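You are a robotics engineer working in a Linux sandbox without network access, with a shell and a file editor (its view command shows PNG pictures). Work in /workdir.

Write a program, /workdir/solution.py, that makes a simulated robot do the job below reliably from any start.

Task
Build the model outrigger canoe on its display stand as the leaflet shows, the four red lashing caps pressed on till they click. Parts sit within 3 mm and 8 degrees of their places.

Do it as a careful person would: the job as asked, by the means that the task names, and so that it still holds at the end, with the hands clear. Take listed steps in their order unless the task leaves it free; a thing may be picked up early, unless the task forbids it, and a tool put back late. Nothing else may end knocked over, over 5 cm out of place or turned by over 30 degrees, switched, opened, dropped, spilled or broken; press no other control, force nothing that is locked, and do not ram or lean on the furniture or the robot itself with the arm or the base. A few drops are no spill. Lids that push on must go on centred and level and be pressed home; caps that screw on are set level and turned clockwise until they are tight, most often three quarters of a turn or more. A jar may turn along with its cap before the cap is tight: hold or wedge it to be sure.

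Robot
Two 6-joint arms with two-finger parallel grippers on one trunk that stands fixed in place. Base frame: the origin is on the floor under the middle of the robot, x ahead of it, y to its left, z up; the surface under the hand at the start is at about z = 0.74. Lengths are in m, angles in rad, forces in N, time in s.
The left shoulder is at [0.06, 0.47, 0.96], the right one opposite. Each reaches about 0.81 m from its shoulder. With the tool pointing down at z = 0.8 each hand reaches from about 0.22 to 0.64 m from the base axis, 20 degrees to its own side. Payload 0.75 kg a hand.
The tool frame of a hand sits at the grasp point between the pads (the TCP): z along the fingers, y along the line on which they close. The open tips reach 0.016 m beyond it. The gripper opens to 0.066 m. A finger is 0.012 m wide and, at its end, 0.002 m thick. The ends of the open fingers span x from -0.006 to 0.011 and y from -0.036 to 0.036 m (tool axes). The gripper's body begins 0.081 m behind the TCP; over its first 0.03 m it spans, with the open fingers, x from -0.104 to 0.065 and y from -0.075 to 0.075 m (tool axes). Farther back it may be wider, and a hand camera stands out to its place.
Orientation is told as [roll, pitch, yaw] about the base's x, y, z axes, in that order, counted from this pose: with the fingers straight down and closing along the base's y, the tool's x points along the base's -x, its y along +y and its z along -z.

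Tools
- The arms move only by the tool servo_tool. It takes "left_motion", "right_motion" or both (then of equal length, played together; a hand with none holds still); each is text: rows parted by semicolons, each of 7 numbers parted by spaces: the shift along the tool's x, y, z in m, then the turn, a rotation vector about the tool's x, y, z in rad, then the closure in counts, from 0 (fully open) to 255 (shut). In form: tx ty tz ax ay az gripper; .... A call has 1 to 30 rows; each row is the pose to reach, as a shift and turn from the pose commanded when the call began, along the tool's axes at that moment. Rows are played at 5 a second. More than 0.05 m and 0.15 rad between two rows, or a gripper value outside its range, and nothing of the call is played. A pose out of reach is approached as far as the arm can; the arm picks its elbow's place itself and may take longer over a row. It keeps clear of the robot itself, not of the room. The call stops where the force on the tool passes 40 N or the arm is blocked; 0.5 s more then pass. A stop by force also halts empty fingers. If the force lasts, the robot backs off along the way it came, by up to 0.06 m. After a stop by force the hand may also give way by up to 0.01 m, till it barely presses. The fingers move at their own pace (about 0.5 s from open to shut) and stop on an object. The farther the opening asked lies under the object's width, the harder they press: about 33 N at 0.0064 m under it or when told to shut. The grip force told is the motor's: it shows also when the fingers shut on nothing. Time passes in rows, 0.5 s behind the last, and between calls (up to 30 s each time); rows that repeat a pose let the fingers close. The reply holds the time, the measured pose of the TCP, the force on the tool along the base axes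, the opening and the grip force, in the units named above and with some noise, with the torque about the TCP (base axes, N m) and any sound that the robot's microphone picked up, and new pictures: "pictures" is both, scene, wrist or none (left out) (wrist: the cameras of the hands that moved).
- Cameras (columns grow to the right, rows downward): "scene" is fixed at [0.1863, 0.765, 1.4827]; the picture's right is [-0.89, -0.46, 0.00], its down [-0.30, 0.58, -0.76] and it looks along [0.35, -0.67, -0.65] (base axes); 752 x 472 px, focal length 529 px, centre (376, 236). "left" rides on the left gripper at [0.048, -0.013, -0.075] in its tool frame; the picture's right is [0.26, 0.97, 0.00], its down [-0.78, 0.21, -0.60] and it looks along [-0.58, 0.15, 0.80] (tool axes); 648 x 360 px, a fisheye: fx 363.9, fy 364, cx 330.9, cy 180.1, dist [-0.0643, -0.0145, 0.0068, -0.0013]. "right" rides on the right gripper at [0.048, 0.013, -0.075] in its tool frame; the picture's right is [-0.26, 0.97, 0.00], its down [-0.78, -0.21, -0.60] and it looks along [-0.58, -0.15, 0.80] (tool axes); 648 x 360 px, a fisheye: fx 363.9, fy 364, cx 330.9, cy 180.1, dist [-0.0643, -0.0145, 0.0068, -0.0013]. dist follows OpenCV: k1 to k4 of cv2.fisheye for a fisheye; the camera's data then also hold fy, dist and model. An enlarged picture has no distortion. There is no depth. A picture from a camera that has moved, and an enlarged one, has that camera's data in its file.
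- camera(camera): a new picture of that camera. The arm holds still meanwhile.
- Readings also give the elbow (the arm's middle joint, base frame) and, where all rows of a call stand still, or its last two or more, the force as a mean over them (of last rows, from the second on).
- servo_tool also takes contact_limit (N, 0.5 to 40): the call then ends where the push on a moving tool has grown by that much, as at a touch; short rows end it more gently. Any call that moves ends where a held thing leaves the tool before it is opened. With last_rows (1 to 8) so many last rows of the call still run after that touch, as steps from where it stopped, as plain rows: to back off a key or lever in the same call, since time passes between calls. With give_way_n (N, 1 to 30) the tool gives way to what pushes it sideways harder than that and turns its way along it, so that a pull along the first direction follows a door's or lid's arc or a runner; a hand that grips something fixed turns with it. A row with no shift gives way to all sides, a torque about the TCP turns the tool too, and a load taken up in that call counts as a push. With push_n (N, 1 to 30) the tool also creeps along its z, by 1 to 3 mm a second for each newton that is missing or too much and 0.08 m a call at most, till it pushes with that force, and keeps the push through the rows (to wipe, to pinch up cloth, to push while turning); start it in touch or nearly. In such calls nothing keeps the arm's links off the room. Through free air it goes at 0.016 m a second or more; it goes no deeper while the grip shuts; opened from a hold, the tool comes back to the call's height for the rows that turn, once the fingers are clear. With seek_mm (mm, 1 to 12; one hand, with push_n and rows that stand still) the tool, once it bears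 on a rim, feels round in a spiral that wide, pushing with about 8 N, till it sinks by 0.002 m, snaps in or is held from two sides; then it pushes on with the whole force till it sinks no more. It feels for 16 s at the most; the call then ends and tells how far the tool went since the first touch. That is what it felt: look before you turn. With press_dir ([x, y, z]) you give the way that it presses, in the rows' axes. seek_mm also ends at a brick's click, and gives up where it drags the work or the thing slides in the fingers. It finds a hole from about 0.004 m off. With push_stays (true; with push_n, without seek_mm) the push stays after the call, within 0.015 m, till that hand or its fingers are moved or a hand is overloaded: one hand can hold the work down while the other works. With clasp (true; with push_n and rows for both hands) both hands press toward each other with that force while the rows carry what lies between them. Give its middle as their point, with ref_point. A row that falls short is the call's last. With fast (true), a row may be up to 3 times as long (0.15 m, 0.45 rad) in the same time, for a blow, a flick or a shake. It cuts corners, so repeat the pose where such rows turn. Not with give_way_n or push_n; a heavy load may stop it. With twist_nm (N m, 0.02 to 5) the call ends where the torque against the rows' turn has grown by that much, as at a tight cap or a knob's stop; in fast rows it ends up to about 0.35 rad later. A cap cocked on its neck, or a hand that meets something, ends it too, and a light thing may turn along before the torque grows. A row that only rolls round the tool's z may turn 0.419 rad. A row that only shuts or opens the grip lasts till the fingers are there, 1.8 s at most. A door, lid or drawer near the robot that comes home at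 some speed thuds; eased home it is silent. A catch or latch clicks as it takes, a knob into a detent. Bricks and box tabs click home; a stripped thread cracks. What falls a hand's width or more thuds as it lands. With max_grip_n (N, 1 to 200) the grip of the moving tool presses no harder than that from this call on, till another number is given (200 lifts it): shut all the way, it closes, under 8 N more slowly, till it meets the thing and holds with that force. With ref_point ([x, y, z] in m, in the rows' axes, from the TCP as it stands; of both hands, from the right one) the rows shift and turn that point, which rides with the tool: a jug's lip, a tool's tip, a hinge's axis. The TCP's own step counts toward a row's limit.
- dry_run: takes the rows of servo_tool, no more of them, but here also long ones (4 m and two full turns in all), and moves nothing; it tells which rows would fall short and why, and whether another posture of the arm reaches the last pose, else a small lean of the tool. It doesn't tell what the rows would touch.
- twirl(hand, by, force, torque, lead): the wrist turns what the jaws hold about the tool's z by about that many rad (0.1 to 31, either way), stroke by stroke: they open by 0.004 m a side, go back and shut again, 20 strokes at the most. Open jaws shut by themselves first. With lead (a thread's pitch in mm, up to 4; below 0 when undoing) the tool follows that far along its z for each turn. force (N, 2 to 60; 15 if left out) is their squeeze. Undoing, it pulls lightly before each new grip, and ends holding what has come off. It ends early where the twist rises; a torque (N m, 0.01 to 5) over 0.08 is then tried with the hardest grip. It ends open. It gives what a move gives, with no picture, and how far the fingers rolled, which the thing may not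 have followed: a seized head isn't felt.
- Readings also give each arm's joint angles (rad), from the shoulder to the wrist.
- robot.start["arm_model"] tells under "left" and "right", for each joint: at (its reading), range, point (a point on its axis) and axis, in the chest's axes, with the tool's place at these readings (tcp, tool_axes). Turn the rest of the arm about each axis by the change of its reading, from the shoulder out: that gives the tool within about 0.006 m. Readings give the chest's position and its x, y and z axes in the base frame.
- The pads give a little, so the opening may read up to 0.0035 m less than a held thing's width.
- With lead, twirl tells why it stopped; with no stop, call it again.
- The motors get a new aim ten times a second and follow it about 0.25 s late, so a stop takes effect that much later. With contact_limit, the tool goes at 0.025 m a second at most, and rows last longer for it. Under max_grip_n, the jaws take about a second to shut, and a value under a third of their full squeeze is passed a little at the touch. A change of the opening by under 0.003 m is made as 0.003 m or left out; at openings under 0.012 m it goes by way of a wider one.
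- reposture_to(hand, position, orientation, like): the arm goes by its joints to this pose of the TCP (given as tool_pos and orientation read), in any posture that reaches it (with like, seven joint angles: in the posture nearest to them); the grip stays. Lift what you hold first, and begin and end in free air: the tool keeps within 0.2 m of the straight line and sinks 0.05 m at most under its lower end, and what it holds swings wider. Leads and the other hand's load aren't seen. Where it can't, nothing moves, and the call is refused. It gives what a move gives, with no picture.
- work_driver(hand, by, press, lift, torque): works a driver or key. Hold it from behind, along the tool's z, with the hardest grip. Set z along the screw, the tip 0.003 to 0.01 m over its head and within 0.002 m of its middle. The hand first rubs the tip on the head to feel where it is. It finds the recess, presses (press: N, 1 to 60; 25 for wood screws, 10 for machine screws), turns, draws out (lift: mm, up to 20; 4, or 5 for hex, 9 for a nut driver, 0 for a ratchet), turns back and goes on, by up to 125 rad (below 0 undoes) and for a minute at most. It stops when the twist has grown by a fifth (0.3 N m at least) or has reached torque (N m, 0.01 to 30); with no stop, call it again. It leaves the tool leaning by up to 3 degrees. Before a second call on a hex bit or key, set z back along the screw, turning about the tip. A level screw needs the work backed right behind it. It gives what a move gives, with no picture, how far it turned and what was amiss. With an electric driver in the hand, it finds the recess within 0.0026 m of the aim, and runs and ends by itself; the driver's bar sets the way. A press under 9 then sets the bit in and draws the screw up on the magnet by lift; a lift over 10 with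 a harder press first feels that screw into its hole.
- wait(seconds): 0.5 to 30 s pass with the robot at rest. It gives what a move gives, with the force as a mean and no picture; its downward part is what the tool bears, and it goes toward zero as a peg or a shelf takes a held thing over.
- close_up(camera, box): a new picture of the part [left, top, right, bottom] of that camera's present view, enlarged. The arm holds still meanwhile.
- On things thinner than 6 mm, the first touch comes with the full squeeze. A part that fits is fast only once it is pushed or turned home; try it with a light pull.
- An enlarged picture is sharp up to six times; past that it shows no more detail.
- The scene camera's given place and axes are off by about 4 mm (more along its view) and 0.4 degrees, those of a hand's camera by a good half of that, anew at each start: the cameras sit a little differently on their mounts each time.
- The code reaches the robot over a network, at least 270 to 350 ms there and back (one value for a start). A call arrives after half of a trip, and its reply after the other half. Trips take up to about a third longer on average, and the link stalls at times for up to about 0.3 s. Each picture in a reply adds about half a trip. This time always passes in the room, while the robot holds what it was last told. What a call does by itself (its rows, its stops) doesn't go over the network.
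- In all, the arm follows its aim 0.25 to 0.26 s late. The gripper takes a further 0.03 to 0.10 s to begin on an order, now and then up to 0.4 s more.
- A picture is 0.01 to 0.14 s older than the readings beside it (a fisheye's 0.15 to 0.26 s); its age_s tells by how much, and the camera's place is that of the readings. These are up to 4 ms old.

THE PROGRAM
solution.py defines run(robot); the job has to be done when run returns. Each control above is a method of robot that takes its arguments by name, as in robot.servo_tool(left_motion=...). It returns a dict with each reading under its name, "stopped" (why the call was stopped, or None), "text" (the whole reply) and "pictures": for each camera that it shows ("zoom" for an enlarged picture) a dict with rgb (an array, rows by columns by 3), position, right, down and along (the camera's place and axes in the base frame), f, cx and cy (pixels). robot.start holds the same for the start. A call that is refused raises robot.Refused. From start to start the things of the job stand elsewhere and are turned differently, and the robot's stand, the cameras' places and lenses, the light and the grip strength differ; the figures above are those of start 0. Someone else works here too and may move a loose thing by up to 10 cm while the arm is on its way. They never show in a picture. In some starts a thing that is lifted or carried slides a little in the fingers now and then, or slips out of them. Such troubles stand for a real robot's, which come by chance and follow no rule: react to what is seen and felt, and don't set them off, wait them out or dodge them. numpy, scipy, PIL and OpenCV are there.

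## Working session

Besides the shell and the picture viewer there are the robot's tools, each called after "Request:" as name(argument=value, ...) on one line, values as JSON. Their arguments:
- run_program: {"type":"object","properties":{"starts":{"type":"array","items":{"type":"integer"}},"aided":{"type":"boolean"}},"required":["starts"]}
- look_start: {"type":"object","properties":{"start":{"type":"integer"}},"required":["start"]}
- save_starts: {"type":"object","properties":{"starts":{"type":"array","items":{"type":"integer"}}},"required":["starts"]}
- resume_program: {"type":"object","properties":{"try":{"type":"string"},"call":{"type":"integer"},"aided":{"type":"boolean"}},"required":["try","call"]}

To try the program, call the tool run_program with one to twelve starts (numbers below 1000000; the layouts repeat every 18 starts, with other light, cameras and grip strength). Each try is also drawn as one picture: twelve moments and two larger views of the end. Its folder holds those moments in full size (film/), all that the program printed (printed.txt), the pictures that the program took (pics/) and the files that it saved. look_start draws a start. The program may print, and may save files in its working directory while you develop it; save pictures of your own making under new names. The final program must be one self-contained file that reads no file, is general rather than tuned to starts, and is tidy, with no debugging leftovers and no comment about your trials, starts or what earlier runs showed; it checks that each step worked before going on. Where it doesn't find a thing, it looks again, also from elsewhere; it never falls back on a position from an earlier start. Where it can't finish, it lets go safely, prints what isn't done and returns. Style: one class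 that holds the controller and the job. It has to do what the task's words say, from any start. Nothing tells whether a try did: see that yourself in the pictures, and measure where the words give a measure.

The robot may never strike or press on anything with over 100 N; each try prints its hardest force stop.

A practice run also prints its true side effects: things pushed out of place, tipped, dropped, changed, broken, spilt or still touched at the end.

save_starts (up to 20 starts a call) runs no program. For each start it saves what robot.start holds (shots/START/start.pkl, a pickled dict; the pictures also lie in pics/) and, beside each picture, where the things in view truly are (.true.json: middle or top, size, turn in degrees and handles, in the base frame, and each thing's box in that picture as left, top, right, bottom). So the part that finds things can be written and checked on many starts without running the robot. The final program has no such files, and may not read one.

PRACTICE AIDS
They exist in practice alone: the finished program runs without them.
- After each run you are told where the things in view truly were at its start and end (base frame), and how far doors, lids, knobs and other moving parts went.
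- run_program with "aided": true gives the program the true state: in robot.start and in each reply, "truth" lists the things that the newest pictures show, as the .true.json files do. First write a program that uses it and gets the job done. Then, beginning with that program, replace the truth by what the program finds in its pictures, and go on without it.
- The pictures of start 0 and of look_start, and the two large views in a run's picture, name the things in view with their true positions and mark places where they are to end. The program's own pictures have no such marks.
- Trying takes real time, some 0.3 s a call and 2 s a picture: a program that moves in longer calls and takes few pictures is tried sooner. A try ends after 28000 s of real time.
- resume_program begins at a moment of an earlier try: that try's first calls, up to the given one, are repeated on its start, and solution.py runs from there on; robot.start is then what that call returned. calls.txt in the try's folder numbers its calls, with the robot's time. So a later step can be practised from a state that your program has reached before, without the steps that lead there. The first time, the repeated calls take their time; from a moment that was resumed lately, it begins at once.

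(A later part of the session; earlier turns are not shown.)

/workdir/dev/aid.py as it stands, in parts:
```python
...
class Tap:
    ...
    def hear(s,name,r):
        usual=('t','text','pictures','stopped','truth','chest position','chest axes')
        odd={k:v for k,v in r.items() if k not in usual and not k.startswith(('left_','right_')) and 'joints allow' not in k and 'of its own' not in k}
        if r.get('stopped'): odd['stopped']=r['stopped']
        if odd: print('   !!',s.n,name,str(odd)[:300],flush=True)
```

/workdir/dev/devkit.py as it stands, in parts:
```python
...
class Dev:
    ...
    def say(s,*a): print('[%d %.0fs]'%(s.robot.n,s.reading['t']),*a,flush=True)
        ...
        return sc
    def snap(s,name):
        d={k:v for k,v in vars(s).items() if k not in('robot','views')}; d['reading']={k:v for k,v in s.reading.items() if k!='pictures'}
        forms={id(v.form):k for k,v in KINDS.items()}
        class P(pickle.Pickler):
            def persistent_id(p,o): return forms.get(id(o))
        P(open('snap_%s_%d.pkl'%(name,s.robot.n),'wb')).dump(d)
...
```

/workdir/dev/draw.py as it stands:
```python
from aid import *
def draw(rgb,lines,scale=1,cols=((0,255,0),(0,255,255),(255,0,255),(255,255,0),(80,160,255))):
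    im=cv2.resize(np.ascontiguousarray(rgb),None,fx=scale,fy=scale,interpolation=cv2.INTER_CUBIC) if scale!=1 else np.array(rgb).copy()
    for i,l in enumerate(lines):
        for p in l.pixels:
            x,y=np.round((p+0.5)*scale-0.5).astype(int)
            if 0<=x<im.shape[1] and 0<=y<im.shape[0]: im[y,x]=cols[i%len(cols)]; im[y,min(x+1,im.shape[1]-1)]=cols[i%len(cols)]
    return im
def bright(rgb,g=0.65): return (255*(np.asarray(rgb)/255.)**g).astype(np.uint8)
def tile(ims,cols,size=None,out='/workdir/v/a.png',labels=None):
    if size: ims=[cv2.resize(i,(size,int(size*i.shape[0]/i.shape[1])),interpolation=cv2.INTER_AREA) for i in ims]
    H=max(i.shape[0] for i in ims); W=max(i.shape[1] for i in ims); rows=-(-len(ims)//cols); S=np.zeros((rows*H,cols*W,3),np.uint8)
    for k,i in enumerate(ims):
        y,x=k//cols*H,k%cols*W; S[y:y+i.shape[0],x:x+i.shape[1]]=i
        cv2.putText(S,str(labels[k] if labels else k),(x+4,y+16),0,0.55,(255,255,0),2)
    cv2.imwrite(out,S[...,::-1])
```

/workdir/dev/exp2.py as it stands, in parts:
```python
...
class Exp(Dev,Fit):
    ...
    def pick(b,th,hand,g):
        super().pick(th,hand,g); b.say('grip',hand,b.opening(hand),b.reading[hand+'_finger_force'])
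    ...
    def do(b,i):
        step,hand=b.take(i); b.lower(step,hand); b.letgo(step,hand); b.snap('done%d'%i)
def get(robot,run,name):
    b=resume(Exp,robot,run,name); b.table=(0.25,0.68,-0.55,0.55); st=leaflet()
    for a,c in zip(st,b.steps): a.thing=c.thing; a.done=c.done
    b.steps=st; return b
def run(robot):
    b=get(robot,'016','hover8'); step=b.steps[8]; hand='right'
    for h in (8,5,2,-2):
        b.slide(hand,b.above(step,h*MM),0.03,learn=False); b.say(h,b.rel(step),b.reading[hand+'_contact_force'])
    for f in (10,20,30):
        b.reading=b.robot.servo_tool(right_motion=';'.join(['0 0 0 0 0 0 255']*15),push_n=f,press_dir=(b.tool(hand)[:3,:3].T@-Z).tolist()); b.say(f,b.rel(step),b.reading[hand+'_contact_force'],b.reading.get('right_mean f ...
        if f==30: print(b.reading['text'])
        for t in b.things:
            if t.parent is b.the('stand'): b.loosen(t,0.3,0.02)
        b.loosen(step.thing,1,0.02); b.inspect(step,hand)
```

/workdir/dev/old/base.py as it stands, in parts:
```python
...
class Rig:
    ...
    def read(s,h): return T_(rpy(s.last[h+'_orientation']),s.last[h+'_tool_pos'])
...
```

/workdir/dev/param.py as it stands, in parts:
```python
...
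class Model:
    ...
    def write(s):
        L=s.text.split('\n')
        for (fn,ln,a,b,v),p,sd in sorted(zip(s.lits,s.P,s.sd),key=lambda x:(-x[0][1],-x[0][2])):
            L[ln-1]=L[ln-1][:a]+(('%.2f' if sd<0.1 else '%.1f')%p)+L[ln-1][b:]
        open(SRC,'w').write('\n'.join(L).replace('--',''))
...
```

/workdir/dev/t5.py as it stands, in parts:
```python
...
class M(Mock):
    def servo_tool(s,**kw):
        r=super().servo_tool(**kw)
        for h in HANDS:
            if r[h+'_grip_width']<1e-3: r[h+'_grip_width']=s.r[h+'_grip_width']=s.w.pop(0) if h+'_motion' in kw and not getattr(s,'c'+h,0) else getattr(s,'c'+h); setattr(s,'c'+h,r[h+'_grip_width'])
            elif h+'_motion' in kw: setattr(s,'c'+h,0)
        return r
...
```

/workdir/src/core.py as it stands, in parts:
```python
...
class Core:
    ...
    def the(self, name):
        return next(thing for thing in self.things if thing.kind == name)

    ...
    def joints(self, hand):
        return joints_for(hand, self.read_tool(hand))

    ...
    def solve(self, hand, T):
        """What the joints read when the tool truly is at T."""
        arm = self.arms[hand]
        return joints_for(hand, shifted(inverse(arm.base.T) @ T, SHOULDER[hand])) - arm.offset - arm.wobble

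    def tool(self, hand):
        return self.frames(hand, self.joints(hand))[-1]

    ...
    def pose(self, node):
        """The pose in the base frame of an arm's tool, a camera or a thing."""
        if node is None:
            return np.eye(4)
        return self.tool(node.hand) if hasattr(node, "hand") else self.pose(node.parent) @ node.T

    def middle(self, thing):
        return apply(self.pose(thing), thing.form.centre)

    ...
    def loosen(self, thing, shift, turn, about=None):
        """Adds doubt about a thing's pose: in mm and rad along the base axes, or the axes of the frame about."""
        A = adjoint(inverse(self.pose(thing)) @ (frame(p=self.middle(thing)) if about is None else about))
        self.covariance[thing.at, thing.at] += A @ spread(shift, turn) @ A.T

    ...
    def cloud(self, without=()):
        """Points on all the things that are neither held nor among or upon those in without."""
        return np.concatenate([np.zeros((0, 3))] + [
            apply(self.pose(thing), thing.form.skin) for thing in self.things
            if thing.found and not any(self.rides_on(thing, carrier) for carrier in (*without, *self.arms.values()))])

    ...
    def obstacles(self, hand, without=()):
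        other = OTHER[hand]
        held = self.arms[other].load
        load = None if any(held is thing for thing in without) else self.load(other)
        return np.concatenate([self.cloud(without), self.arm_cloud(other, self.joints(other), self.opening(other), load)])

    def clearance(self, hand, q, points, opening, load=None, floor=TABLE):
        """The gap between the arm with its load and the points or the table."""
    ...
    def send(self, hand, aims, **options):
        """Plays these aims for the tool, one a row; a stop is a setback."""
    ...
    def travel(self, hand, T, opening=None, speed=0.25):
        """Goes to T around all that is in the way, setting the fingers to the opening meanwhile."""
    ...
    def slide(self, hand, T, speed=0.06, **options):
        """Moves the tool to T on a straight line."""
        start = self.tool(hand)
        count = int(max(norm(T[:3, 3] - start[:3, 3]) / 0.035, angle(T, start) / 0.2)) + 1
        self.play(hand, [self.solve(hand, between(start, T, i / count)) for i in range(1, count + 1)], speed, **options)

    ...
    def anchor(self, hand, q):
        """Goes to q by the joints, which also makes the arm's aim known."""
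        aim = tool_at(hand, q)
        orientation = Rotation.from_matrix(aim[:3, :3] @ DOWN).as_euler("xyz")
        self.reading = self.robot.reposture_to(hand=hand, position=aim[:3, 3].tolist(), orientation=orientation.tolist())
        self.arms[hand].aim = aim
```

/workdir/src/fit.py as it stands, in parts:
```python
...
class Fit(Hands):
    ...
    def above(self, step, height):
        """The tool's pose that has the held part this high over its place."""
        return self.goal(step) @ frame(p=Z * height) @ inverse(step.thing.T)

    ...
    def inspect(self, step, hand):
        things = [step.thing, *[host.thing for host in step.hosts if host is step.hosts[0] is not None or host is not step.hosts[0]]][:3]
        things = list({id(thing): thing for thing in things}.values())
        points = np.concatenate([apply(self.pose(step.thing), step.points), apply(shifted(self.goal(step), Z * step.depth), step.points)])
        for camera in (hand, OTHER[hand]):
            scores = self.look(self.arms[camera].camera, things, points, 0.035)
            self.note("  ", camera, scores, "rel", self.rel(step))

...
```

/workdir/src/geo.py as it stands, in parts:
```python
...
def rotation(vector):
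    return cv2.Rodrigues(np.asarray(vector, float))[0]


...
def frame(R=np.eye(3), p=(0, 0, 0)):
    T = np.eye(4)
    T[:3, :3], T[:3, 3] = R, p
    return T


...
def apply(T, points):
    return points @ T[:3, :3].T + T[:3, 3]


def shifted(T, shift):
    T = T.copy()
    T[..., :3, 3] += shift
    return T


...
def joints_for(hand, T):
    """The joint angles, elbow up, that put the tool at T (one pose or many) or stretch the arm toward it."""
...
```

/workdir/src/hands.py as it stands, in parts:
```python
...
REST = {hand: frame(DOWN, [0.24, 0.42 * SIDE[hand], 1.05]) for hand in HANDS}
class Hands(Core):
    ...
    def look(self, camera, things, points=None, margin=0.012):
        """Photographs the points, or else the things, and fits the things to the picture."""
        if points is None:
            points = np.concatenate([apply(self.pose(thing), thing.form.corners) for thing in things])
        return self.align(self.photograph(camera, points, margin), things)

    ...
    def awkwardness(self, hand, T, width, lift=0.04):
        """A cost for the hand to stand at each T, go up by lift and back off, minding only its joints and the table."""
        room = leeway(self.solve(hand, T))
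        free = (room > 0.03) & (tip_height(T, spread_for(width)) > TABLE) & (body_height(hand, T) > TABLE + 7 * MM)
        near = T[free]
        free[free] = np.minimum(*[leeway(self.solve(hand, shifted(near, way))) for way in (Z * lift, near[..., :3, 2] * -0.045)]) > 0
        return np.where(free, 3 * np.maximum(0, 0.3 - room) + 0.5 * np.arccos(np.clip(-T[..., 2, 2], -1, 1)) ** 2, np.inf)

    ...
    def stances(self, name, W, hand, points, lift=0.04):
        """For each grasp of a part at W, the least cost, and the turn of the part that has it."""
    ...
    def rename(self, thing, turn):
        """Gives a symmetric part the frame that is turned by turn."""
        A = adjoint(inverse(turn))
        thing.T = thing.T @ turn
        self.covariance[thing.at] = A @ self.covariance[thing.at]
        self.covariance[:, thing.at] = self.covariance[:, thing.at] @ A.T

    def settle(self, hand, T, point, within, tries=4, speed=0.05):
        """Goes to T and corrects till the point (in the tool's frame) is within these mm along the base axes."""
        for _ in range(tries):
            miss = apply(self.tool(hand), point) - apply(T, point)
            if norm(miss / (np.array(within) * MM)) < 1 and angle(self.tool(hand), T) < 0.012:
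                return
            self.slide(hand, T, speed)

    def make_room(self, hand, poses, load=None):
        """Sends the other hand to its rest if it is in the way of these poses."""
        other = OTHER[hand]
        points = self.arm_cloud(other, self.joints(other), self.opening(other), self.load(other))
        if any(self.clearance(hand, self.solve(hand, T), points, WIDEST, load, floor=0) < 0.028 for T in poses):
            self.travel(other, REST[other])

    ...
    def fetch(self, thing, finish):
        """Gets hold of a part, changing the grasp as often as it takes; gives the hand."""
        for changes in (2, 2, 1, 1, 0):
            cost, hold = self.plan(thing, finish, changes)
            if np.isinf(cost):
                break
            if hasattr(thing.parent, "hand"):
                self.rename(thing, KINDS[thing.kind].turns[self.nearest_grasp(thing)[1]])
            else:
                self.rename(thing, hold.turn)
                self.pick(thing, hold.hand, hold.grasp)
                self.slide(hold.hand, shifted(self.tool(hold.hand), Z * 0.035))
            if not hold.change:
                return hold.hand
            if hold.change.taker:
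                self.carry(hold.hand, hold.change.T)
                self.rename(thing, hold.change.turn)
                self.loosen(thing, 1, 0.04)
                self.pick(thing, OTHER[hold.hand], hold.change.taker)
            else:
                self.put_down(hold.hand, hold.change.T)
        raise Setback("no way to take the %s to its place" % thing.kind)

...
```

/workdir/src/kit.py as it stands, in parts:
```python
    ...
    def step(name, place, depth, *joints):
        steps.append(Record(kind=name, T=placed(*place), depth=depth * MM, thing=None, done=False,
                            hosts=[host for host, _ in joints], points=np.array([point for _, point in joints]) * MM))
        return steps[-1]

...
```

View /workdir/v/a.png

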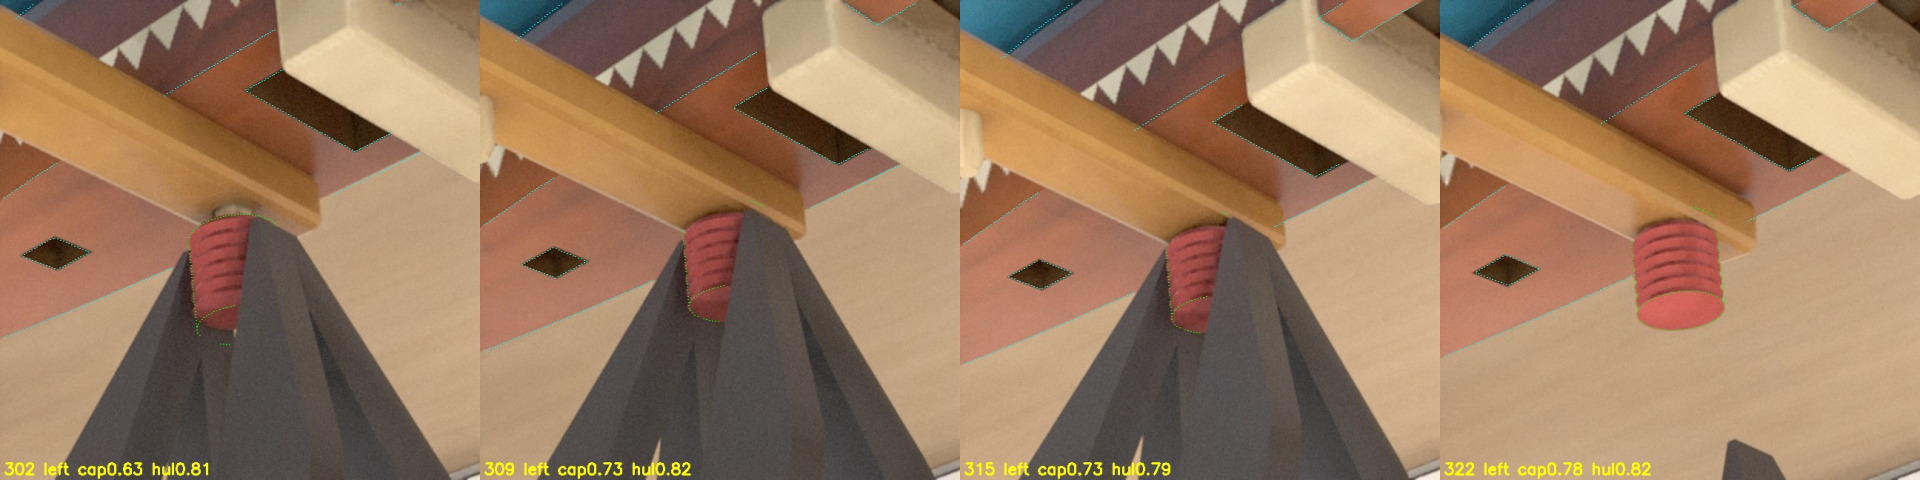

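Request:
resume_program(try="016_start4", call=298)

```text
start 4: the program ran to its end; ended at 520 s after 13 calls; force stops 0; side effects: canoe boom0 is still touched; canoe tie1 is still touched; picture: runs/023_start4/film.png
truly, at the start (base frame, m): canoe display stand middle [0.518, 0.05, 0.758], turned -90.0 degrees; canoe hull middle [0.317, 0.033, 0.769], turned -87.0 degrees; outrigger float middle [0.383, 0.076, 0.769], turned -91.0 degrees; outrigger boom middle [0.344, -0.452, 0.749], turned 105.0 degrees; outrigger boom middle [0.593, -0.148, 0.749], turned 71.0 degrees; canoe seat middle [0.425, -0.268, 0.751], turned -16.0 degrees; canoe seat middle [0.319, -0.254, 0.751], turned 146.0 degrees; canoe seat middle [0.404, -0.341, 0.751], turned -107.0 degrees; bamboo platform middle [0.531, -0.435, 0.753], turned -66.0 degrees; tiki figure middle [0.43, 0.246, 0.764], turned -78.0 degrees; little drum middle [0.305, 0.273, 0.755], turned 162.0 degrees; carved prow middle [0.515, 0.229, 0.746], turned 158.0 degrees; tall stern post middle [0.46, 0.462, 0.791], turned -90.0 degrees; paddle middle [0.385, 0.45, 0.799], turned -90.0 degrees; paddle middle [0.385, 0.37, 0.799], turned -90.0 degrees; large beige sail middle [0.56, 0.443, 0.873], turned -90.0 degrees
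truly, at the end (base frame, m): canoe display stand middle [0.371, 0.041, 0.758], turned -88.0 degrees; canoe hull middle [0.428, 0.043, 0.792], turned -87.0 degrees; outrigger float middle [0.311, 0.039, 0.793], turned -87.0 degrees; outrigger boom middle [0.374, -0.044, 0.811], turned 92.0 degrees; outrigger boom middle [0.379, 0.119, 0.801], turned -92.0 degrees; canoe seat middle [0.431, -0.003, 0.8], turned -87.0 degrees; canoe seat middle [0.428, 0.043, 0.8], turned 93.0 degrees; canoe seat middle [0.426, 0.089, 0.8], turned -87.0 degrees; bamboo platform middle [0.531, -0.435, 0.753], turned -66.0 degrees; tiki figure middle [0.397, 0.253, 0.751], turned -100.0 degrees; little drum middle [0.305, 0.273, 0.755], turned 162.0 degrees; carved prow middle [0.515, 0.229, 0.746], turned 158.0 degrees; tall stern post middle [0.46, 0.462, 0.791], turned -90.0 degrees; paddle middle [0.385, 0.45, 0.799], turned -90.0 degrees; paddle middle [0.385, 0.37, 0.799], turned -90.0 degrees; large beige sail middle [0.56, 0.443, 0.873], turned -90.0 degrees
[299 502s] 8 [-0.6  0.3  9.5  0.2  0.   0.1] [4.7, 5.3, 5.9]
[300 503s] 5 [ 0.6  0.4  3.6  0.2 -0.1  0.1] [3.9, 5.0, 5.5]
[301 504s] 2 [-0.1  0.6  1.4  0.  -0.1 -0.1] [-8.9, -10.6, 2.9]
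[302 505s] -2 [-0.3  1.1  1.   0.2  0.1 -0.1] [15.1, 14.8, 13.3]
[303 508s] 10 [-0.4  1.5  0.8  0.3  0.3 -0.2] [12.1, 11.2, 15.9] [12.87, 12.08, 14.88]
[304 508s]    right [0.754 0.82 ] rel [-0.2  0.9  0.4  0.3  0.4 -0.5]
[305 508s]    left [0.738 0.82 ] rel [-0.4  0.2 -0.6  0.5  0.7 -0.5]
[306 514s] 20 [-0.9  1.9 -3.1  1.2  1.3 -0.4] [6.8, 3.7, 23.1] [8.4, 5.85, 22.08]
[307 514s]    right [0.759 0.769] rel [-0.8  0.6 -0.8 -0.4  1.5 -0.7]
[308 514s]    left [0.755 0.819] rel [-0.4  0.6 -0.5 -0.4  1.  -0.6]
[309 519s] 30 [-2.2  3.3 -0.5  0.5  1.7 -0.7] [8.7, 5.0, 36.0] [7.52, 3.88, 33.3]
t: 518.9
left_tool_pos: [0.282, 0.0705, 0.9352]
left_orientation: [0.284, -0.679, -1.012]
left_contact_force: [2.4, -5.0, -2.9]
left_mean force: [2.04, -5.94, -3.23]
left_ft_torque: [0.0, 0.03, 0.12]
left_grip_width: 0.0659
left_finger_force: 0.0
left_joint angles: [1.244, 0.12, 0.0, 2.035, -0.887, 0.559, 1.002]
left_elbow: [0.091, 0.38, 1.2508]
right_tool_pos: [0.4324, -0.0508, 0.8303]
right_orientation: [-0.058, -0.023, 3.096]
right_contact_force: [8.7, 5.0, 36.0]
right_mean force: [7.52, 3.88, 33.3]
right_ft_torque: [-0.63, 0.36, 0.03]
right_grip_width: 0.014
right_finger_force: 22.3
right_joint angles: [0.826, 0.859, 0.0, 0.988, 0.058, 1.265, -2.288]
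right_elbow: [0.2399, -0.2751, 1.1108]
right joints allow a turn about the tool's z of: [5.236, -0.698]
chest position: [-0.0006, -0.0002, 0.9602]
chest axes: [[1.0, 0.0, 0.0007], [0.0, 1.0, 0.0003], [-0.0007, -0.0003, 1.0]]
[310 519s]    right [0.793 0.697] rel [-1.1  1.2  0.2 -0.6  1.4 -1.2]
[311 519s]    left [0.756 0.777] rel [-0.6  0.8 -0.3 -0.4  1.1 -1. ]
```

```bash
cd /workdir && python - <<'E'
s=open('dev/exp2.py').read()
s=s[:s.index('def run(robot)')]+'''def run(robot):
    b=get(robot,'016','hover8'); step=b.steps[8]; hand='right'; T0=b.above(step,0); seen=set()
    for seq in ((8,5,2,-1,4,9),(4,0,-6,-12,-20,0,4,9)):
        for h in seq:
            b.slide(hand,shifted(T0,Z*h*MM),0.03,learn=False); b.say(h,round((b.tool(hand)-T0)[2,3]*1e3,1),b.reading[hand+'_contact_force'])
            new={l.split(':')[0] for l in b.reading['text'].split('\\n')}-seen
            if seen and new: print(new)
            seen|=new
        for t in b.things:
            if t.parent is b.the('stand'): b.loosen(t,2,0.04)
        b.loosen(step.thing,1,0.02); b.inspect(step,hand)
'''
open('dev/exp2.py','w').write(s)
E
```

```text
(no output)
```

Request:
resume_program(try="016_start4", call=298)

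```text
start 4: the program ran to its end; ended at 520 s after 18 calls; force stops 0; side effects: canoe tie1 is still touched; picture: runs/024_start4/film.png
truly, at the start (base frame, m): canoe display stand middle [0.518, 0.05, 0.758], turned -90.0 degrees; canoe hull middle [0.317, 0.033, 0.769], turned -87.0 degrees; outrigger float middle [0.383, 0.076, 0.769], turned -91.0 degrees; outrigger boom middle [0.344, -0.452, 0.749], turned 105.0 degrees; outrigger boom middle [0.593, -0.148, 0.749], turned 71.0 degrees; canoe seat middle [0.425, -0.268, 0.751], turned -16.0 degrees; canoe seat middle [0.319, -0.254, 0.751], turned 146.0 degrees; canoe seat middle [0.404, -0.341, 0.751], turned -107.0 degrees; bamboo platform middle [0.531, -0.435, 0.753], turned -66.0 degrees; tiki figure middle [0.43, 0.246, 0.764], turned -78.0 degrees; little drum middle [0.305, 0.273, 0.755], turned 162.0 degrees; carved prow middle [0.515, 0.229, 0.746], turned 158.0 degrees; tall stern post middle [0.46, 0.462, 0.791], turned -90.0 degrees; paddle middle [0.385, 0.45, 0.799], turned -90.0 degrees; paddle middle [0.385, 0.37, 0.799], turned -90.0 degrees; large beige sail middle [0.56, 0.443, 0.873], turned -90.0 degrees
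truly, at the end (base frame, m): canoe display stand middle [0.37, 0.039, 0.758], turned -88.0 degrees; canoe hull middle [0.425, 0.041, 0.791], turned -89.0 degrees; outrigger float middle [0.309, 0.037, 0.791], turned -88.0 degrees; outrigger boom middle [0.369, -0.046, 0.811], turned 91.0 degrees; outrigger boom middle [0.379, 0.117, 0.8], turned -93.0 degrees; canoe seat middle [0.426, -0.006, 0.799], turned -89.0 degrees; canoe seat middle [0.425, 0.041, 0.799], turned 91.0 degrees; canoe seat middle [0.424, 0.087, 0.799], turned -89.0 degrees; bamboo platform middle [0.531, -0.435, 0.753], turned -66.0 degrees; tiki figure middle [0.397, 0.253, 0.751], turned -100.0 degrees; little drum middle [0.305, 0.273, 0.755], turned 162.0 degrees; carved prow middle [0.515, 0.229, 0.746], turned 158.0 degrees; paddle middle [0.385, 0.45, 0.799], turned -90.0 degrees; paddle middle [0.385, 0.37, 0.799], turned -90.0 degrees; large beige sail middle [0.56, 0.443, 0.873], turned -90.0 degrees; small red sail middle [0.56, 0.326, 0.844], turned -90.0 degrees
[299 502s] 8 9.4 [6.2, 7.1, 5.2]
[300 503s] 5 3.9 [4.1, 4.6, 5.5]
[301 504s] 2 1.3 [-1.8, -3.2, 6.0]
[302 505s] -1 1.1 [4.3, 3.4, 10.1]
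[303 506s] 4 6.3 [10.8, 10.3, -6.0]
[304 507s] 9 9.4 [-2.0, -4.1, -8.1]
[305 507s]    right [0.723 0.819] rel [ 1.3 -1.4  8.3 -2.2  0.3 -0.5]
[306 507s]    left [0.422 0.829] rel [ 1.1 -1.4  8.4 -1.1 -0.1 -0.6]
[307 509s] 4 4.1 [5.3, 4.6, 5.3]
[308 511s] 0 1.4 [-14.9, -17.3, 2.0]
[309 512s] -6 0.4 [10.1, 10.3, 17.3]
[310 514s] -12 -0.2 [1.1, -2.2, 18.1]
[311 515s] -20 -1.8 [-7.7, -12.5, 22.9]
[312 517s] 0 -1.1 [-17.6, -20.6, 0.4]
[313 518s] 4 4.3 [-1.3, -3.7, -9.1]
[314 519s] 9 9.6 [17.9, 20.3, -4.2]
[315 519s]    right [0.7   0.831] rel [-0.3  0.1 10.9 -2.4  0.4  0.2]
[316 519s]    left [0.536 0.826] rel [-0.2  0.2 11.2 -1.8 -0.3  0.4]
```

```bash
cd /workdir && python - <<'E'
s=open('src/hands.py').read()
s=s.replace('''                self.pick(thing, OTHER[hold.hand], hold.change.taker)
''','''                self.pick(thing, OTHER[hold.hand], hold.change.taker)
                self.slide(hold.hand, self.tool(hold.hand) @ frame(p=-Z * 0.03), 0.1)
                self.travel(hold.hand, REST[hold.hand])
''')
open('src/hands.py','w').write(s)
s=open('src/fit.py').read()
s+='''
    def poke_pose(self, hand, point, points):
        """The best pose in which the shut fingertips rest on a point from above."""
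        turns = self.random.uniform([-np.pi, -0.7], [np.pi, 0.7], (300, 2))
        tools = np.array([frame(rotation(Z * yaw) @ rotation(Y * lean) @ DOWN, point) @ frame(p=[-0.0035 + 0.005 * np.sign(lean) * min(1, abs(lean) * 5), 0, -0.016])
                          for yaw, lean in turns])
        costs = self.awkwardness(hand, tools, 0)
        for i in np.argsort(costs)[:np.isfinite(costs).sum()]:
            if self.clearance(hand, self.solve(hand, shifted(tools[i], Z * 0.012)), points, 0) > 8 * MM:
                return tools[i]
'''
open('src/fit.py','w').write(s)
s=open('dev/exp2.py').read()
s=s[:s.index('def run(robot)')]+'''def run(robot):
    b=get(robot,'015','done6'); b.do(7); b.do(8); press(b)
def press(b):
    step=b.steps[8]; hand='right'; hull=b.the('hull')
    b.make_room('right',[frame(DOWN,b.middle(step.thing))])
    T0=b.poke_pose(hand,apply(b.pose(step.thing),Z*0.016),b.cloud()); b.travel(hand,shifted(T0,Z*0.02),0); b.settle(hand,shifted(T0,Z*0.004),PAD,[1,1,1.5])
    H=b.poke_pose('left',apply(b.pose(hull),np.array([-0.105,0,0.04])),b.obstacles('left')); b.travel('left',shifted(H,Z*0.02),0); b.slide('left',shifted(H,Z*0.003)); b.slide('left',shifted(H,Z*-0.010),learn=False); b.snap('held')
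    for h in (0,-6,-12,-18,-24,-30,-36,-42):
        b.slide(hand,shifted(T0,Z*h*MM),0.03,learn=False); b.say(h,((b.tool(hand)-T0)[:3,3]*1e3).round(1),b.reading[hand+'_contact_force'])
        if h in(-12,-30): b.look(b.arms['left'].camera,[step.thing,hull],b.middle(step.thing),0.04)
    b.slide(hand,shifted(T0,Z*0.02),0.03,learn=False); b.inspect(step,hand)
'''
open('dev/exp2.py','w').write(s)
E
```

```text
(no output)
```

Request:
resume_program(try="015_start4", call=226)

```text
start 4: the program ran to its end; ended at 558 s after 112 calls; force stops 0; side effects: canoe hull is still touched; picture: runs/025_start4/film.png
truly, at the start (base frame, m): canoe display stand middle [0.518, 0.05, 0.758], turned -90.0 degrees; canoe hull middle [0.317, 0.033, 0.769], turned -87.0 degrees; outrigger float middle [0.383, 0.076, 0.769], turned -91.0 degrees; outrigger boom middle [0.344, -0.452, 0.749], turned 105.0 degrees; outrigger boom middle [0.593, -0.148, 0.749], turned 71.0 degrees; canoe seat middle [0.425, -0.268, 0.751], turned -16.0 degrees; canoe seat middle [0.319, -0.254, 0.751], turned 146.0 degrees; canoe seat middle [0.404, -0.341, 0.751], turned -107.0 degrees; bamboo platform middle [0.531, -0.435, 0.753], turned -66.0 degrees; tiki figure middle [0.43, 0.246, 0.764], turned -78.0 degrees; little drum middle [0.305, 0.273, 0.755], turned 162.0 degrees; carved prow middle [0.515, 0.229, 0.746], turned 158.0 degrees; tall stern post middle [0.46, 0.462, 0.791], turned -90.0 degrees; paddle middle [0.385, 0.45, 0.799], turned -90.0 degrees; paddle middle [0.385, 0.37, 0.799], turned -90.0 degrees; large beige sail middle [0.56, 0.443, 0.873], turned -90.0 degrees
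truly, at the end (base frame, m): canoe display stand middle [0.371, 0.038, 0.758], turned -89.0 degrees; canoe hull middle [0.426, 0.042, 0.797], turned -90.0 degrees; outrigger float middle [0.31, 0.036, 0.791], turned -89.0 degrees; outrigger boom middle [0.369, -0.044, 0.825], turned 94.0 degrees; outrigger boom middle [0.368, 0.124, 0.811], turned -87.0 degrees; canoe seat middle [0.427, -0.003, 0.809], turned -90.0 degrees; canoe seat middle [0.427, 0.043, 0.805], turned 90.0 degrees; canoe seat middle [0.427, 0.089, 0.801], turned -90.0 degrees; bamboo platform middle [0.531, -0.435, 0.753], turned -66.0 degrees; tiki figure middle [0.397, 0.253, 0.751], turned -100.0 degrees; little drum middle [0.305, 0.273, 0.755], turned 162.0 degrees; carved prow middle [0.515, 0.229, 0.746], turned 158.0 degrees; paddle middle [0.385, 0.37, 0.799], turned -90.0 degrees; large beige sail middle [0.56, 0.443, 0.873], turned -90.0 degrees; small red sail middle [0.56, 0.326, 0.844], turned -90.0 degrees; red lashing cap middle [0.375, -0.19, 0.748], turned -80.0 degrees
ft [0.679 0.798 0.736] rel [ 1.6  1.4 38.  -0.1 -1.   0.5]
[268 454s]    right [0.762 0.793 0.662] rel [ 1.2  1.6 37.2  0.2  0.8  0.5]
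[271 458s]    left [0.715 0.799 0.726] rel [ 0.8  0.7 23.5 -0.1 -0.6  0.1]
[272 458s]    right [0.777 0.79  0.696] rel [ 0.8  0.7 23.3 -0.1 -0.4  0.1]
[273 460s] hover [-0.6  0.  22.2  0.2  0.   0.1]
[274 461s]   down 15.0 [ 0.6  0.5 16.1  0.1 -0.2  0.3] [1.9, -3.2, 6.1]
[275 462s]   down 11.0 [-0.1  0.3 10.6 -0.   0.1  0.1] [-1.5, 2.0, 4.8]
[276 464s]   down 7.0 [ 0.5 -0.2  7.5 -0.1  0.  -0. ] [0.7, -1.8, 6.2]
[277 465s]   down 3.0 [ 0.9 -0.1  4.2 -0.1  0.  -0. ] [1.6, -1.3, 5.2]
[278 466s]   down -1.0 [ 1.3  0.5  0.6 -0.1 -0.1 -0.1] [0.6, -2.8, 7.4]
[279 466s]    left [0.713 0.768 0.711] rel [ 0.9  0.2  0.6 -0.2 -0.2 -0. ]
[280 466s]    right [0.731 0.775 0.652] rel [ 1.   0.2  0.5 -0.2 -0.3 -0. ]
[283 471s]    left [0.764 0.789 0.749] rel [ 1.  -0.9  2.1 -0.9 -1.3  0.3]
[284 471s]    right [0.713 0.794 0.666] rel [ 1.   0.1  0.7  0.2 -3.1  0.2]
[284 471s] --- 8 cap
[284 471s] plan 0.50 right [ 0.  0. 10.] [ 0.  0. -1.] None
[293 488s] grip right 0.0141 22.8
[298 501s]    right [0.632 0.785] rel [-0.9  0.6 24.8 -0.2 -1.   0.2]
[299 501s]    left [0.452 0.807] rel [-1.2  0.3 24.2 -0.4 -0.6  0.1]
[304 507s]    right [0.674 0.803] rel [ 0.8  0.2 13.3 -0.1 -0.3  0. ]
[305 507s]    left [0.483 0.816] rel [ 0.7  0.1 13.   0.  -0.1 -0.1]
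[309 512s] hover [ 0.1  0.3 12.3  0.1  0.   0. ]
[310 513s]   down 6.2 [ 0.3 -0.4  5.6  0.2  0.1  0. ] [6.5, 6.9, 6.8]
[311 515s]   down 2.2 [ 0.7 -0.8  2.4 -0.2 -0.2  0. ] [-14.8, -14.9, 2.5]
[312 516s]   down -1.8 [ 0.1  0.2 -0.9  0.1  0.2 -0. ] [2.0, 0.6, 10.2]
[313 516s]    right [0.78  0.825] rel [-0.2  0.5 -0.3  0.2  0.3  0.1]
[314 516s]    left [0.746 0.817] rel [-0.2  0.5 -0.4  0.2  0.4 -0. ]
[317 520s]    right [0.816 0.791] rel [-0.1  0.1  0.5 -0.3  0.5  0.1]
[318 520s]    left [0.793 0.84 ] rel [-0.2 -0.1 -0.1 -0.   0.3  0.1]
[326 540s] 0 [1.2 0.6 4.9] [4.0, 4.5, 9.1]
[327 542s] -6 [2.2 0.2 2.1] [13.9, 13.3, 17.1]
[328 543s] -12 [2.4 0.3 2.2] [10.7, 9.3, 22.2]
[330 546s] -18 [1.9 0.5 1.6] [-8.9, -11.8, 22.8]
[331 547s] -24 [3.6 2.5 1.2] [-12.1, -15.3, 23.7]
[332 549s] -30 [4.2 2.8 0.8] [7.2, 3.8, 35.2]
   !! 334 servo_tool {'heard': 'snap'}
[334 552s] -36 [  8.7   6.6 -11.8] [-7.3, -10.4, 16.2]
[335 554s] -42 [  9.1   7.1 -13.4] [12.9, 11.3, 23.5]
[337 557s]    right [0.262 0.56 ] rel [-0.3 -0.4 -0.2 -0.2  0.2  0. ]
[338 557s]    left [  nan 0.437] rel [-0.3 -0.4 -0.2 -0.2  0.2  0. ]
```

```bash
cd /workdir/dev; python devkit.py 025 "[318,329,333,337,338]" 5 380
```

```text
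(no output)
```

View /workdir/v/a.png

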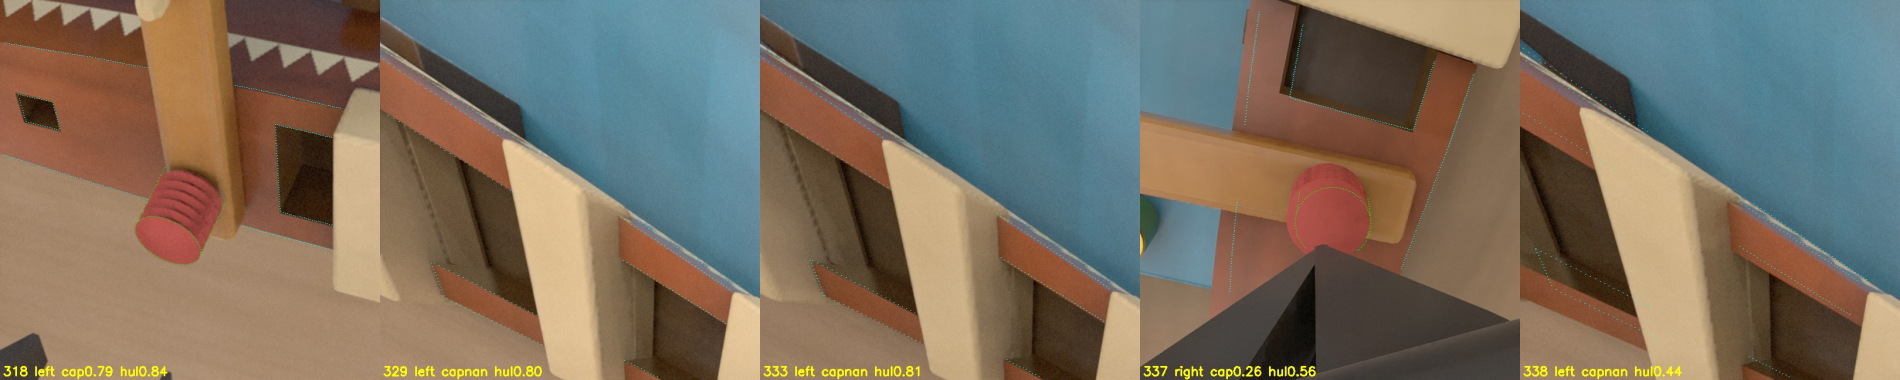

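```bash
cd /workdir && python - <<'E'
s=open('dev/exp2.py').read()
s=s[:s.index('def run(robot)')]+'''LOG=[]
def log(b,h): LOG.append((h,joints_for(h,b.arms[h].aim),b.joints(h),b.reading[h+'_contact_force'],b.reading[h+'_ft_torque']))
def run(robot):
    b=get(robot,'025','held'); step=b.steps[8]; hand='right'; hull=b.the('hull'); T0=b.tool(hand); b.slide('left',shifted(b.tool('left'),Z*-0.012),learn=False)
    for f in (8,12,16,20,24,27,30):
        b.reading=b.robot.servo_tool(right_motion=';'.join(['0 0 0 0 0 0 255']*15),push_n=f,press_dir=(b.tool(hand)[:3,:3].T@-Z).tolist()); b.say(f,((b.tool(hand)-T0)[:3,3]*1e3).round(1),b.reading.get('right_mean force'),b.reading.get('left_mean force'))
        if 'heard' in b.reading: break
    b.look(b.arms[hand].camera,[step.thing,hull],b.middle(step.thing),0.04)
    b.anchor(hand,b.solve(hand,shifted(T0,Z*0.0))); b.slide('left',shifted(b.tool('left'),Z*0.02)); b.slide(hand,shifted(T0,Z*0.03)); b.loosen(hull,1,0.01); b.loosen(step.thing,1,0.01); b.inspect(step,hand)
    c,t=b.stances('cap',b.pose(step.thing),hand,b.cloud([step.thing])); i=c.argmin(); b.rename(step.thing,KINDS['cap'].turns[t[i]]); b.pick(step.thing,hand,KINDS['cap'].grasps[i])
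    b.slide(hand,shifted(b.tool(hand),Z*0.006),0.03); b.loosen(hull,3,0.05); b.inspect(step,hand)
'''
open('dev/exp2.py','w').write(s)
E
ls runs/025*/snap*
```

```text
runs/025_start4/snap_done7_284.pkl
runs/025_start4/snap_done8_318.pkl
runs/025_start4/snap_held_325.pkl
runs/025_start4/snap_hover7_273.pkl
runs/025_start4/snap_hover8_309.pkl
```

Request:
resume_program(try="025_start4", call=325)

```text
start 4: the program crashed; ended at 585 s after 18 calls; force stops 1, the hardest at 40 N; side effects: none; picture: runs/026_start4/film.png
truly, at the start (base frame, m): canoe display stand middle [0.518, 0.05, 0.758], turned -90.0 degrees; canoe hull middle [0.317, 0.033, 0.769], turned -87.0 degrees; outrigger float middle [0.383, 0.076, 0.769], turned -91.0 degrees; outrigger boom middle [0.344, -0.452, 0.749], turned 105.0 degrees; outrigger boom middle [0.593, -0.148, 0.749], turned 71.0 degrees; canoe seat middle [0.425, -0.268, 0.751], turned -16.0 degrees; canoe seat middle [0.319, -0.254, 0.751], turned 146.0 degrees; canoe seat middle [0.404, -0.341, 0.751], turned -107.0 degrees; bamboo platform middle [0.531, -0.435, 0.753], turned -66.0 degrees; tiki figure middle [0.43, 0.246, 0.764], turned -78.0 degrees; little drum middle [0.305, 0.273, 0.755], turned 162.0 degrees; carved prow middle [0.515, 0.229, 0.746], turned 158.0 degrees; tall stern post middle [0.46, 0.462, 0.791], turned -90.0 degrees; paddle middle [0.385, 0.45, 0.799], turned -90.0 degrees; paddle middle [0.385, 0.37, 0.799], turned -90.0 degrees; large beige sail middle [0.56, 0.443, 0.873], turned -90.0 degrees
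truly, at the end (base frame, m): canoe display stand middle [0.368, 0.037, 0.758], turned -90.0 degrees; canoe hull middle [0.422, 0.036, 0.791], turned -91.0 degrees; outrigger float middle [0.306, 0.036, 0.792], turned -91.0 degrees; outrigger boom middle [0.363, -0.049, 0.812], turned 91.0 degrees; outrigger boom middle [0.366, 0.121, 0.812], turned -90.0 degrees; canoe seat middle [0.421, -0.01, 0.799], turned -92.0 degrees; canoe seat middle [0.422, 0.037, 0.799], turned 89.0 degrees; canoe seat middle [0.423, 0.083, 0.799], turned -91.0 degrees; bamboo platform middle [0.531, -0.435, 0.753], turned -66.0 degrees; tiki figure middle [0.397, 0.253, 0.751], turned -100.0 degrees; little drum middle [0.305, 0.273, 0.755], turned 162.0 degrees; carved prow middle [0.515, 0.229, 0.746], turned 158.0 degrees; tall stern post middle [0.46, 0.462, 0.791], turned -90.0 degrees; paddle middle [0.385, 0.45, 0.799], turned -90.0 degrees; paddle middle [0.385, 0.37, 0.799], turned -90.0 degrees; large beige sail middle [0.56, 0.443, 0.873], turned -90.0 degrees
[327 544s] 8 [ 3.8  3.2 -5. ] [14.53, 14.07, 8.29] [-7.81, 6.97, 20.79]
[328 548s] 12 [  8.4   7.6 -17.6] [10.86, 9.33, 12.19] [-7.16, 6.44, 20.96]
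[329 552s] 16 [  9.8   8.5 -20.7] [16.5, 14.28, 18.97] [-6.57, 5.72, 19.92]
[330 556s] 20 [ 10.1   8.7 -20.8] [14.9, 11.97, 23.79] [-6.0, 5.42, 20.02]
[331 560s] 24 [ 10.5   8.9 -21.1] [15.14, 11.65, 28.42] [-5.44, 5.36, 19.84]
[332 564s] 27 [ 10.9   9.2 -21.1] [12.9, 8.96, 31.78] [-5.18, 5.2, 19.75]
   !! 333 servo_tool {'stops so far': '1, the hardest at 40 N', 'stopped in row 4 (right hand)': 'the force on the tool passed its limit at 40 N (the readings are from after the stop); the commanded pose is now the measured one', 'stopped': 'stopped in row 4 (right hand): the force on the tool passed its limit at 40 N (
[333 565s] 30 [ 10.9   9.3 -20.9] [11.48, 7.55, 33.2] [-4.87, 5.29, 19.65]
   !! 335 reposture_to {'stops so far': '1, the hardest at 40 N'}
   !! 336 servo_tool {'stops so far': '1, the hardest at 40 N'}
   !! 337 servo_tool {'stops so far': '1, the hardest at 40 N'}
[338 570s]    right [0.197 0.363] rel [-1.4  3.2 -0.2 -0.2 -0.2  1.6]
[339 570s]    left [0.346 0.588] rel [-1.6  3.4 -0.  -0.5 -0.3  2. ]
   !! 340 servo_tool {'stops so far': '1, the hardest at 40 N'}
   !! 341 servo_tool {'stops so far': '1, the hardest at 40 N'}
   !! 342 servo_tool {'stops so far': '1, the hardest at 40 N'}
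Traceback (most recent call last):
  File "/workdir/dev/exp2.py", line 30, in run
    c,t=b.stances('cap',b.pose(step.thing),hand,b.cloud([step.thing])); i=c.argmin(); b.rename(step.thing,KINDS['cap'].turns[t[i]]); b.pick(step.thing,hand,KINDS['cap'].grasps[i])
                                                                                                                                     ~~~~~~^^^^^^^^^^^^^^^^^^^^^^^^^^^^^^^^^^^^^^^^
  File "/workdir/dev/exp2.py", line 9, in pick
    super().pick(th,hand,g); b.say('grip',hand,b.opening(hand),b.reading[hand+'_finger_force'])
    ~~~~~~~~~~~~^^^^^^^^^^^
  File "/workdir/src/hands.py", line 236, in pick
    self.sighted(arm.camera, thing)
    ~~~~~~~~~~~~^^^^^^^^^^^^^^^^^^^
  File "/workdir/src/hands.py", line 258, in sighted
    raise Setback("the %s is not where it was" % thing.kind)
core.Setback: the cap is not where it was
```

```bash
cd /workdir && python - <<'E'
s=open('dev/devkit.py').read()
s=s.replace("    def snap(s,name):","""    def send(s,hand,aims,**k):
        q0=s.joints(hand); a0=joints_for(hand,s.arms[hand].aim)
        try: super().send(hand,aims,**k)
        finally: pickle.dump(dict(n=s.robot.n,hand=hand,q0=q0,a0=a0,aims=[joints_for(hand,a) for a in aims[-3:]],count=len(aims),q=s.joints(hand),F=s.reading[hand+'_contact_force'],T=s.reading[hand+'_ft_torque']),open('moves.pkl','ab'))
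    def snap(s,name):""")
open('dev/devkit.py','w').write(s)
s=open('dev/aid.py').read()
s=s.replace("'chest axes')","'chest axes','stops so far')")
open('dev/aid.py','w').write(s)
s=open('dev/exp2.py').read()
s=s[:s.index('LOG=[]')]+'''def run(robot):
    b=get(robot,'025','done8')
    for i in (9,10,11): b.do(i)
'''
open('dev/exp2.py','w').write(s)
E
```

```text
(no output)
```

Request:
resume_program(try="025_start4", call=318)

```text
start 4: the program ran to its end; ended at 656 s after 84 calls; force stops 0; side effects: none; picture: runs/027_start4/film.png
truly, at the start (base frame, m): canoe display stand middle [0.518, 0.05, 0.758], turned -90.0 degrees; canoe hull middle [0.317, 0.033, 0.769], turned -87.0 degrees; outrigger float middle [0.383, 0.076, 0.769], turned -91.0 degrees; outrigger boom middle [0.344, -0.452, 0.749], turned 105.0 degrees; outrigger boom middle [0.593, -0.148, 0.749], turned 71.0 degrees; canoe seat middle [0.425, -0.268, 0.751], turned -16.0 degrees; canoe seat middle [0.319, -0.254, 0.751], turned 146.0 degrees; canoe seat middle [0.404, -0.341, 0.751], turned -107.0 degrees; bamboo platform middle [0.531, -0.435, 0.753], turned -66.0 degrees; tiki figure middle [0.43, 0.246, 0.764], turned -78.0 degrees; little drum middle [0.305, 0.273, 0.755], turned 162.0 degrees; carved prow middle [0.515, 0.229, 0.746], turned 158.0 degrees; tall stern post middle [0.46, 0.462, 0.791], turned -90.0 degrees; paddle middle [0.385, 0.45, 0.799], turned -90.0 degrees; paddle middle [0.385, 0.37, 0.799], turned -90.0 degrees; large beige sail middle [0.56, 0.443, 0.873], turned -90.0 degrees
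truly, at the end (base frame, m): canoe display stand middle [0.371, 0.038, 0.758], turned -89.0 degrees; canoe hull middle [0.425, 0.039, 0.791], turned -89.0 degrees; outrigger float middle [0.309, 0.036, 0.791], turned -88.0 degrees; outrigger boom middle [0.37, -0.047, 0.811], turned 91.0 degrees; outrigger boom middle [0.365, 0.123, 0.811], turned -89.0 degrees; canoe seat middle [0.427, -0.007, 0.799], turned -89.0 degrees; canoe seat middle [0.426, 0.039, 0.799], turned 91.0 degrees; canoe seat middle [0.425, 0.086, 0.799], turned -89.0 degrees; bamboo platform middle [0.531, -0.435, 0.753], turned -66.0 degrees; tiki figure middle [0.397, 0.253, 0.751], turned -100.0 degrees; little drum middle [0.305, 0.273, 0.755], turned 162.0 degrees; carved prow middle [0.515, 0.229, 0.746], turned 158.0 degrees; tall stern post middle [0.46, 0.462, 0.791], turned -90.0 degrees; paddle middle [0.385, 0.45, 0.799], turned -90.0 degrees; paddle middle [0.385, 0.37, 0.799], turned -90.0 degrees; large beige sail middle [0.56, 0.443, 0.873], turned -90.0 degrees
22.7  0.   0.7  0.3]
[332 558s]    left [0.558 0.754] rel [ 0.6 -1.2 22.1 -0.4 -0.4  0.3]
[336 563s]    right [0.816 0.808] rel [ 0.1  0.3 14.5  0.1  0.5  0.2]
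[337 563s]    left [0.538 0.723] rel [ 0.3  0.5 14.7  0.   0.1  0.1]
[341 569s] hover [ 0.9 -0.5 10.8 -0.2 -0.3  0.2]
[342 570s]   down 6.2 [ 0.5 -0.4  4.1  0.1  0.1  0.3] [5.4, 8.5, 5.5]
[343 571s]   down 2.2 [ 0.2 -0.2  0.7 -0.2 -0.2 -0.1] [-13.0, -23.0, 4.8]
[344 571s]    right [0.821 0.793] rel [ 0.3  0.   0.7 -0.2  0.1 -0.1]
[345 571s]    left [0.686 0.812] rel [ 0.3  0.2  0.4 -0.4 -0.  -0.2]
[348 576s]    right [0.846 0.819] rel [-0.1  0.2  0.7  0.7  1.3 -0.3]
[349 576s]    left [0.716 0.74 ] rel [-0.1  0.2  0.1  0.6  0.5 -0.3]
[349 576s] --- 10 cap
[349 576s] plan 0.21 right [ 0.  0. 10.] [ 0.  0. -1.] None
[355 588s] grip right 0.0139 22.9
[359 595s]    right [0.623 0.713] rel [ 2.8  2.9 24.9 -1.  -1.5 -0.1]
[360 595s]    left [0.593 0.662] rel [ 2.7  2.6 26.1 -1.4 -1.1 -0.2]
[363 599s]    right [0.636 0.71 ] rel [-0.4 -0.2 13.7 -0.1 -0.3 -0.2]
[364 599s]    left [0.256 0.681] rel [-0.5 -0.4 14.  -0.2 -0.1 -0.2]
[366 602s] hover [-0.4  0.5 13.7 -0.   0.2 -0. ]
[367 604s]   down 6.2 [ 0.3  0.5  4.1 -0.1 -0.3 -0.1] [2.6, 3.3, 6.3]
[368 605s]   down 2.2 [-0.  -1.1  1.9 -0.3  0.1 -0.1] [8.5, 12.2, 0.4]
[369 606s]   down -1.8 [0.4 0.3 0.9 0.1 0.  0.1] [2.4, 1.7, 9.2]
[370 606s]    right [0.645 0.646] rel [ 0.8  0.9  0.7  0.2 -0.3 -0.2]
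[371 606s]    left [0.516 0.684] rel [ 0.8  0.7  1.  -0.  -0.1 -0.3]
[374 610s]    right [0.729 0.673] rel [-0.2  0.6  0.7 -0.3 -0.3 -0.2]
[375 610s]    left [0.712 0.688] rel [-0.1  0.4  0.2 -0.1 -0.3 -0.8]
[375 610s] --- 11 cap
[375 610s] plan 1.04 right [ 0.  0. 10.] [-0.588  0.    -0.809] None
[381 621s] grip right 0.0137 23.1
[386 639s]    right [0.832 0.822] rel [ 1.8  2.1 23.   0.3  0.5 -0.3]
[387 639s]    left [0.586 0.677] rel [ 2.   2.1 23.  -0.4 -0.4 -0.3]
[392 645s]    right [0.821 0.813] rel [-0.4  0.3 14.8  0.1  0.7 -0.2]
[393 645s]    left [0.61  0.652] rel [-0.1  0.4 15.1 -0.1  0.4 -0.3]
[394 648s] hover [ 0.1  0.4 12.9  0.2  0.1 -0.2]
[395 649s]   down 6.2 [ 0.4 -0.8  4.2  0.1  0.1 -0. ] [1.9, 7.7, 5.0]
[396 650s]   down 2.2 [ 1.  -0.2  0.9 -0.4 -0.1 -0.1] [-7.0, -19.2, 4.1]
[397 650s]    right [0.809 0.823] rel [ 0.6 -0.2  1.3 -0.4  0.2 -0.1]
[398 650s]    left [0.686 0.646] rel [ 0.6 -0.2  0.4 -0.5  0.1 -0.1]
[401 654s]    right [0.777 0.756] rel [-0.   0.   0.7  0.2  0.3 -0.1]
[402 654s]    left [0.667 0.683] rel [ 0.   0.1  0.2 -0.1  0.  -0.7]
```

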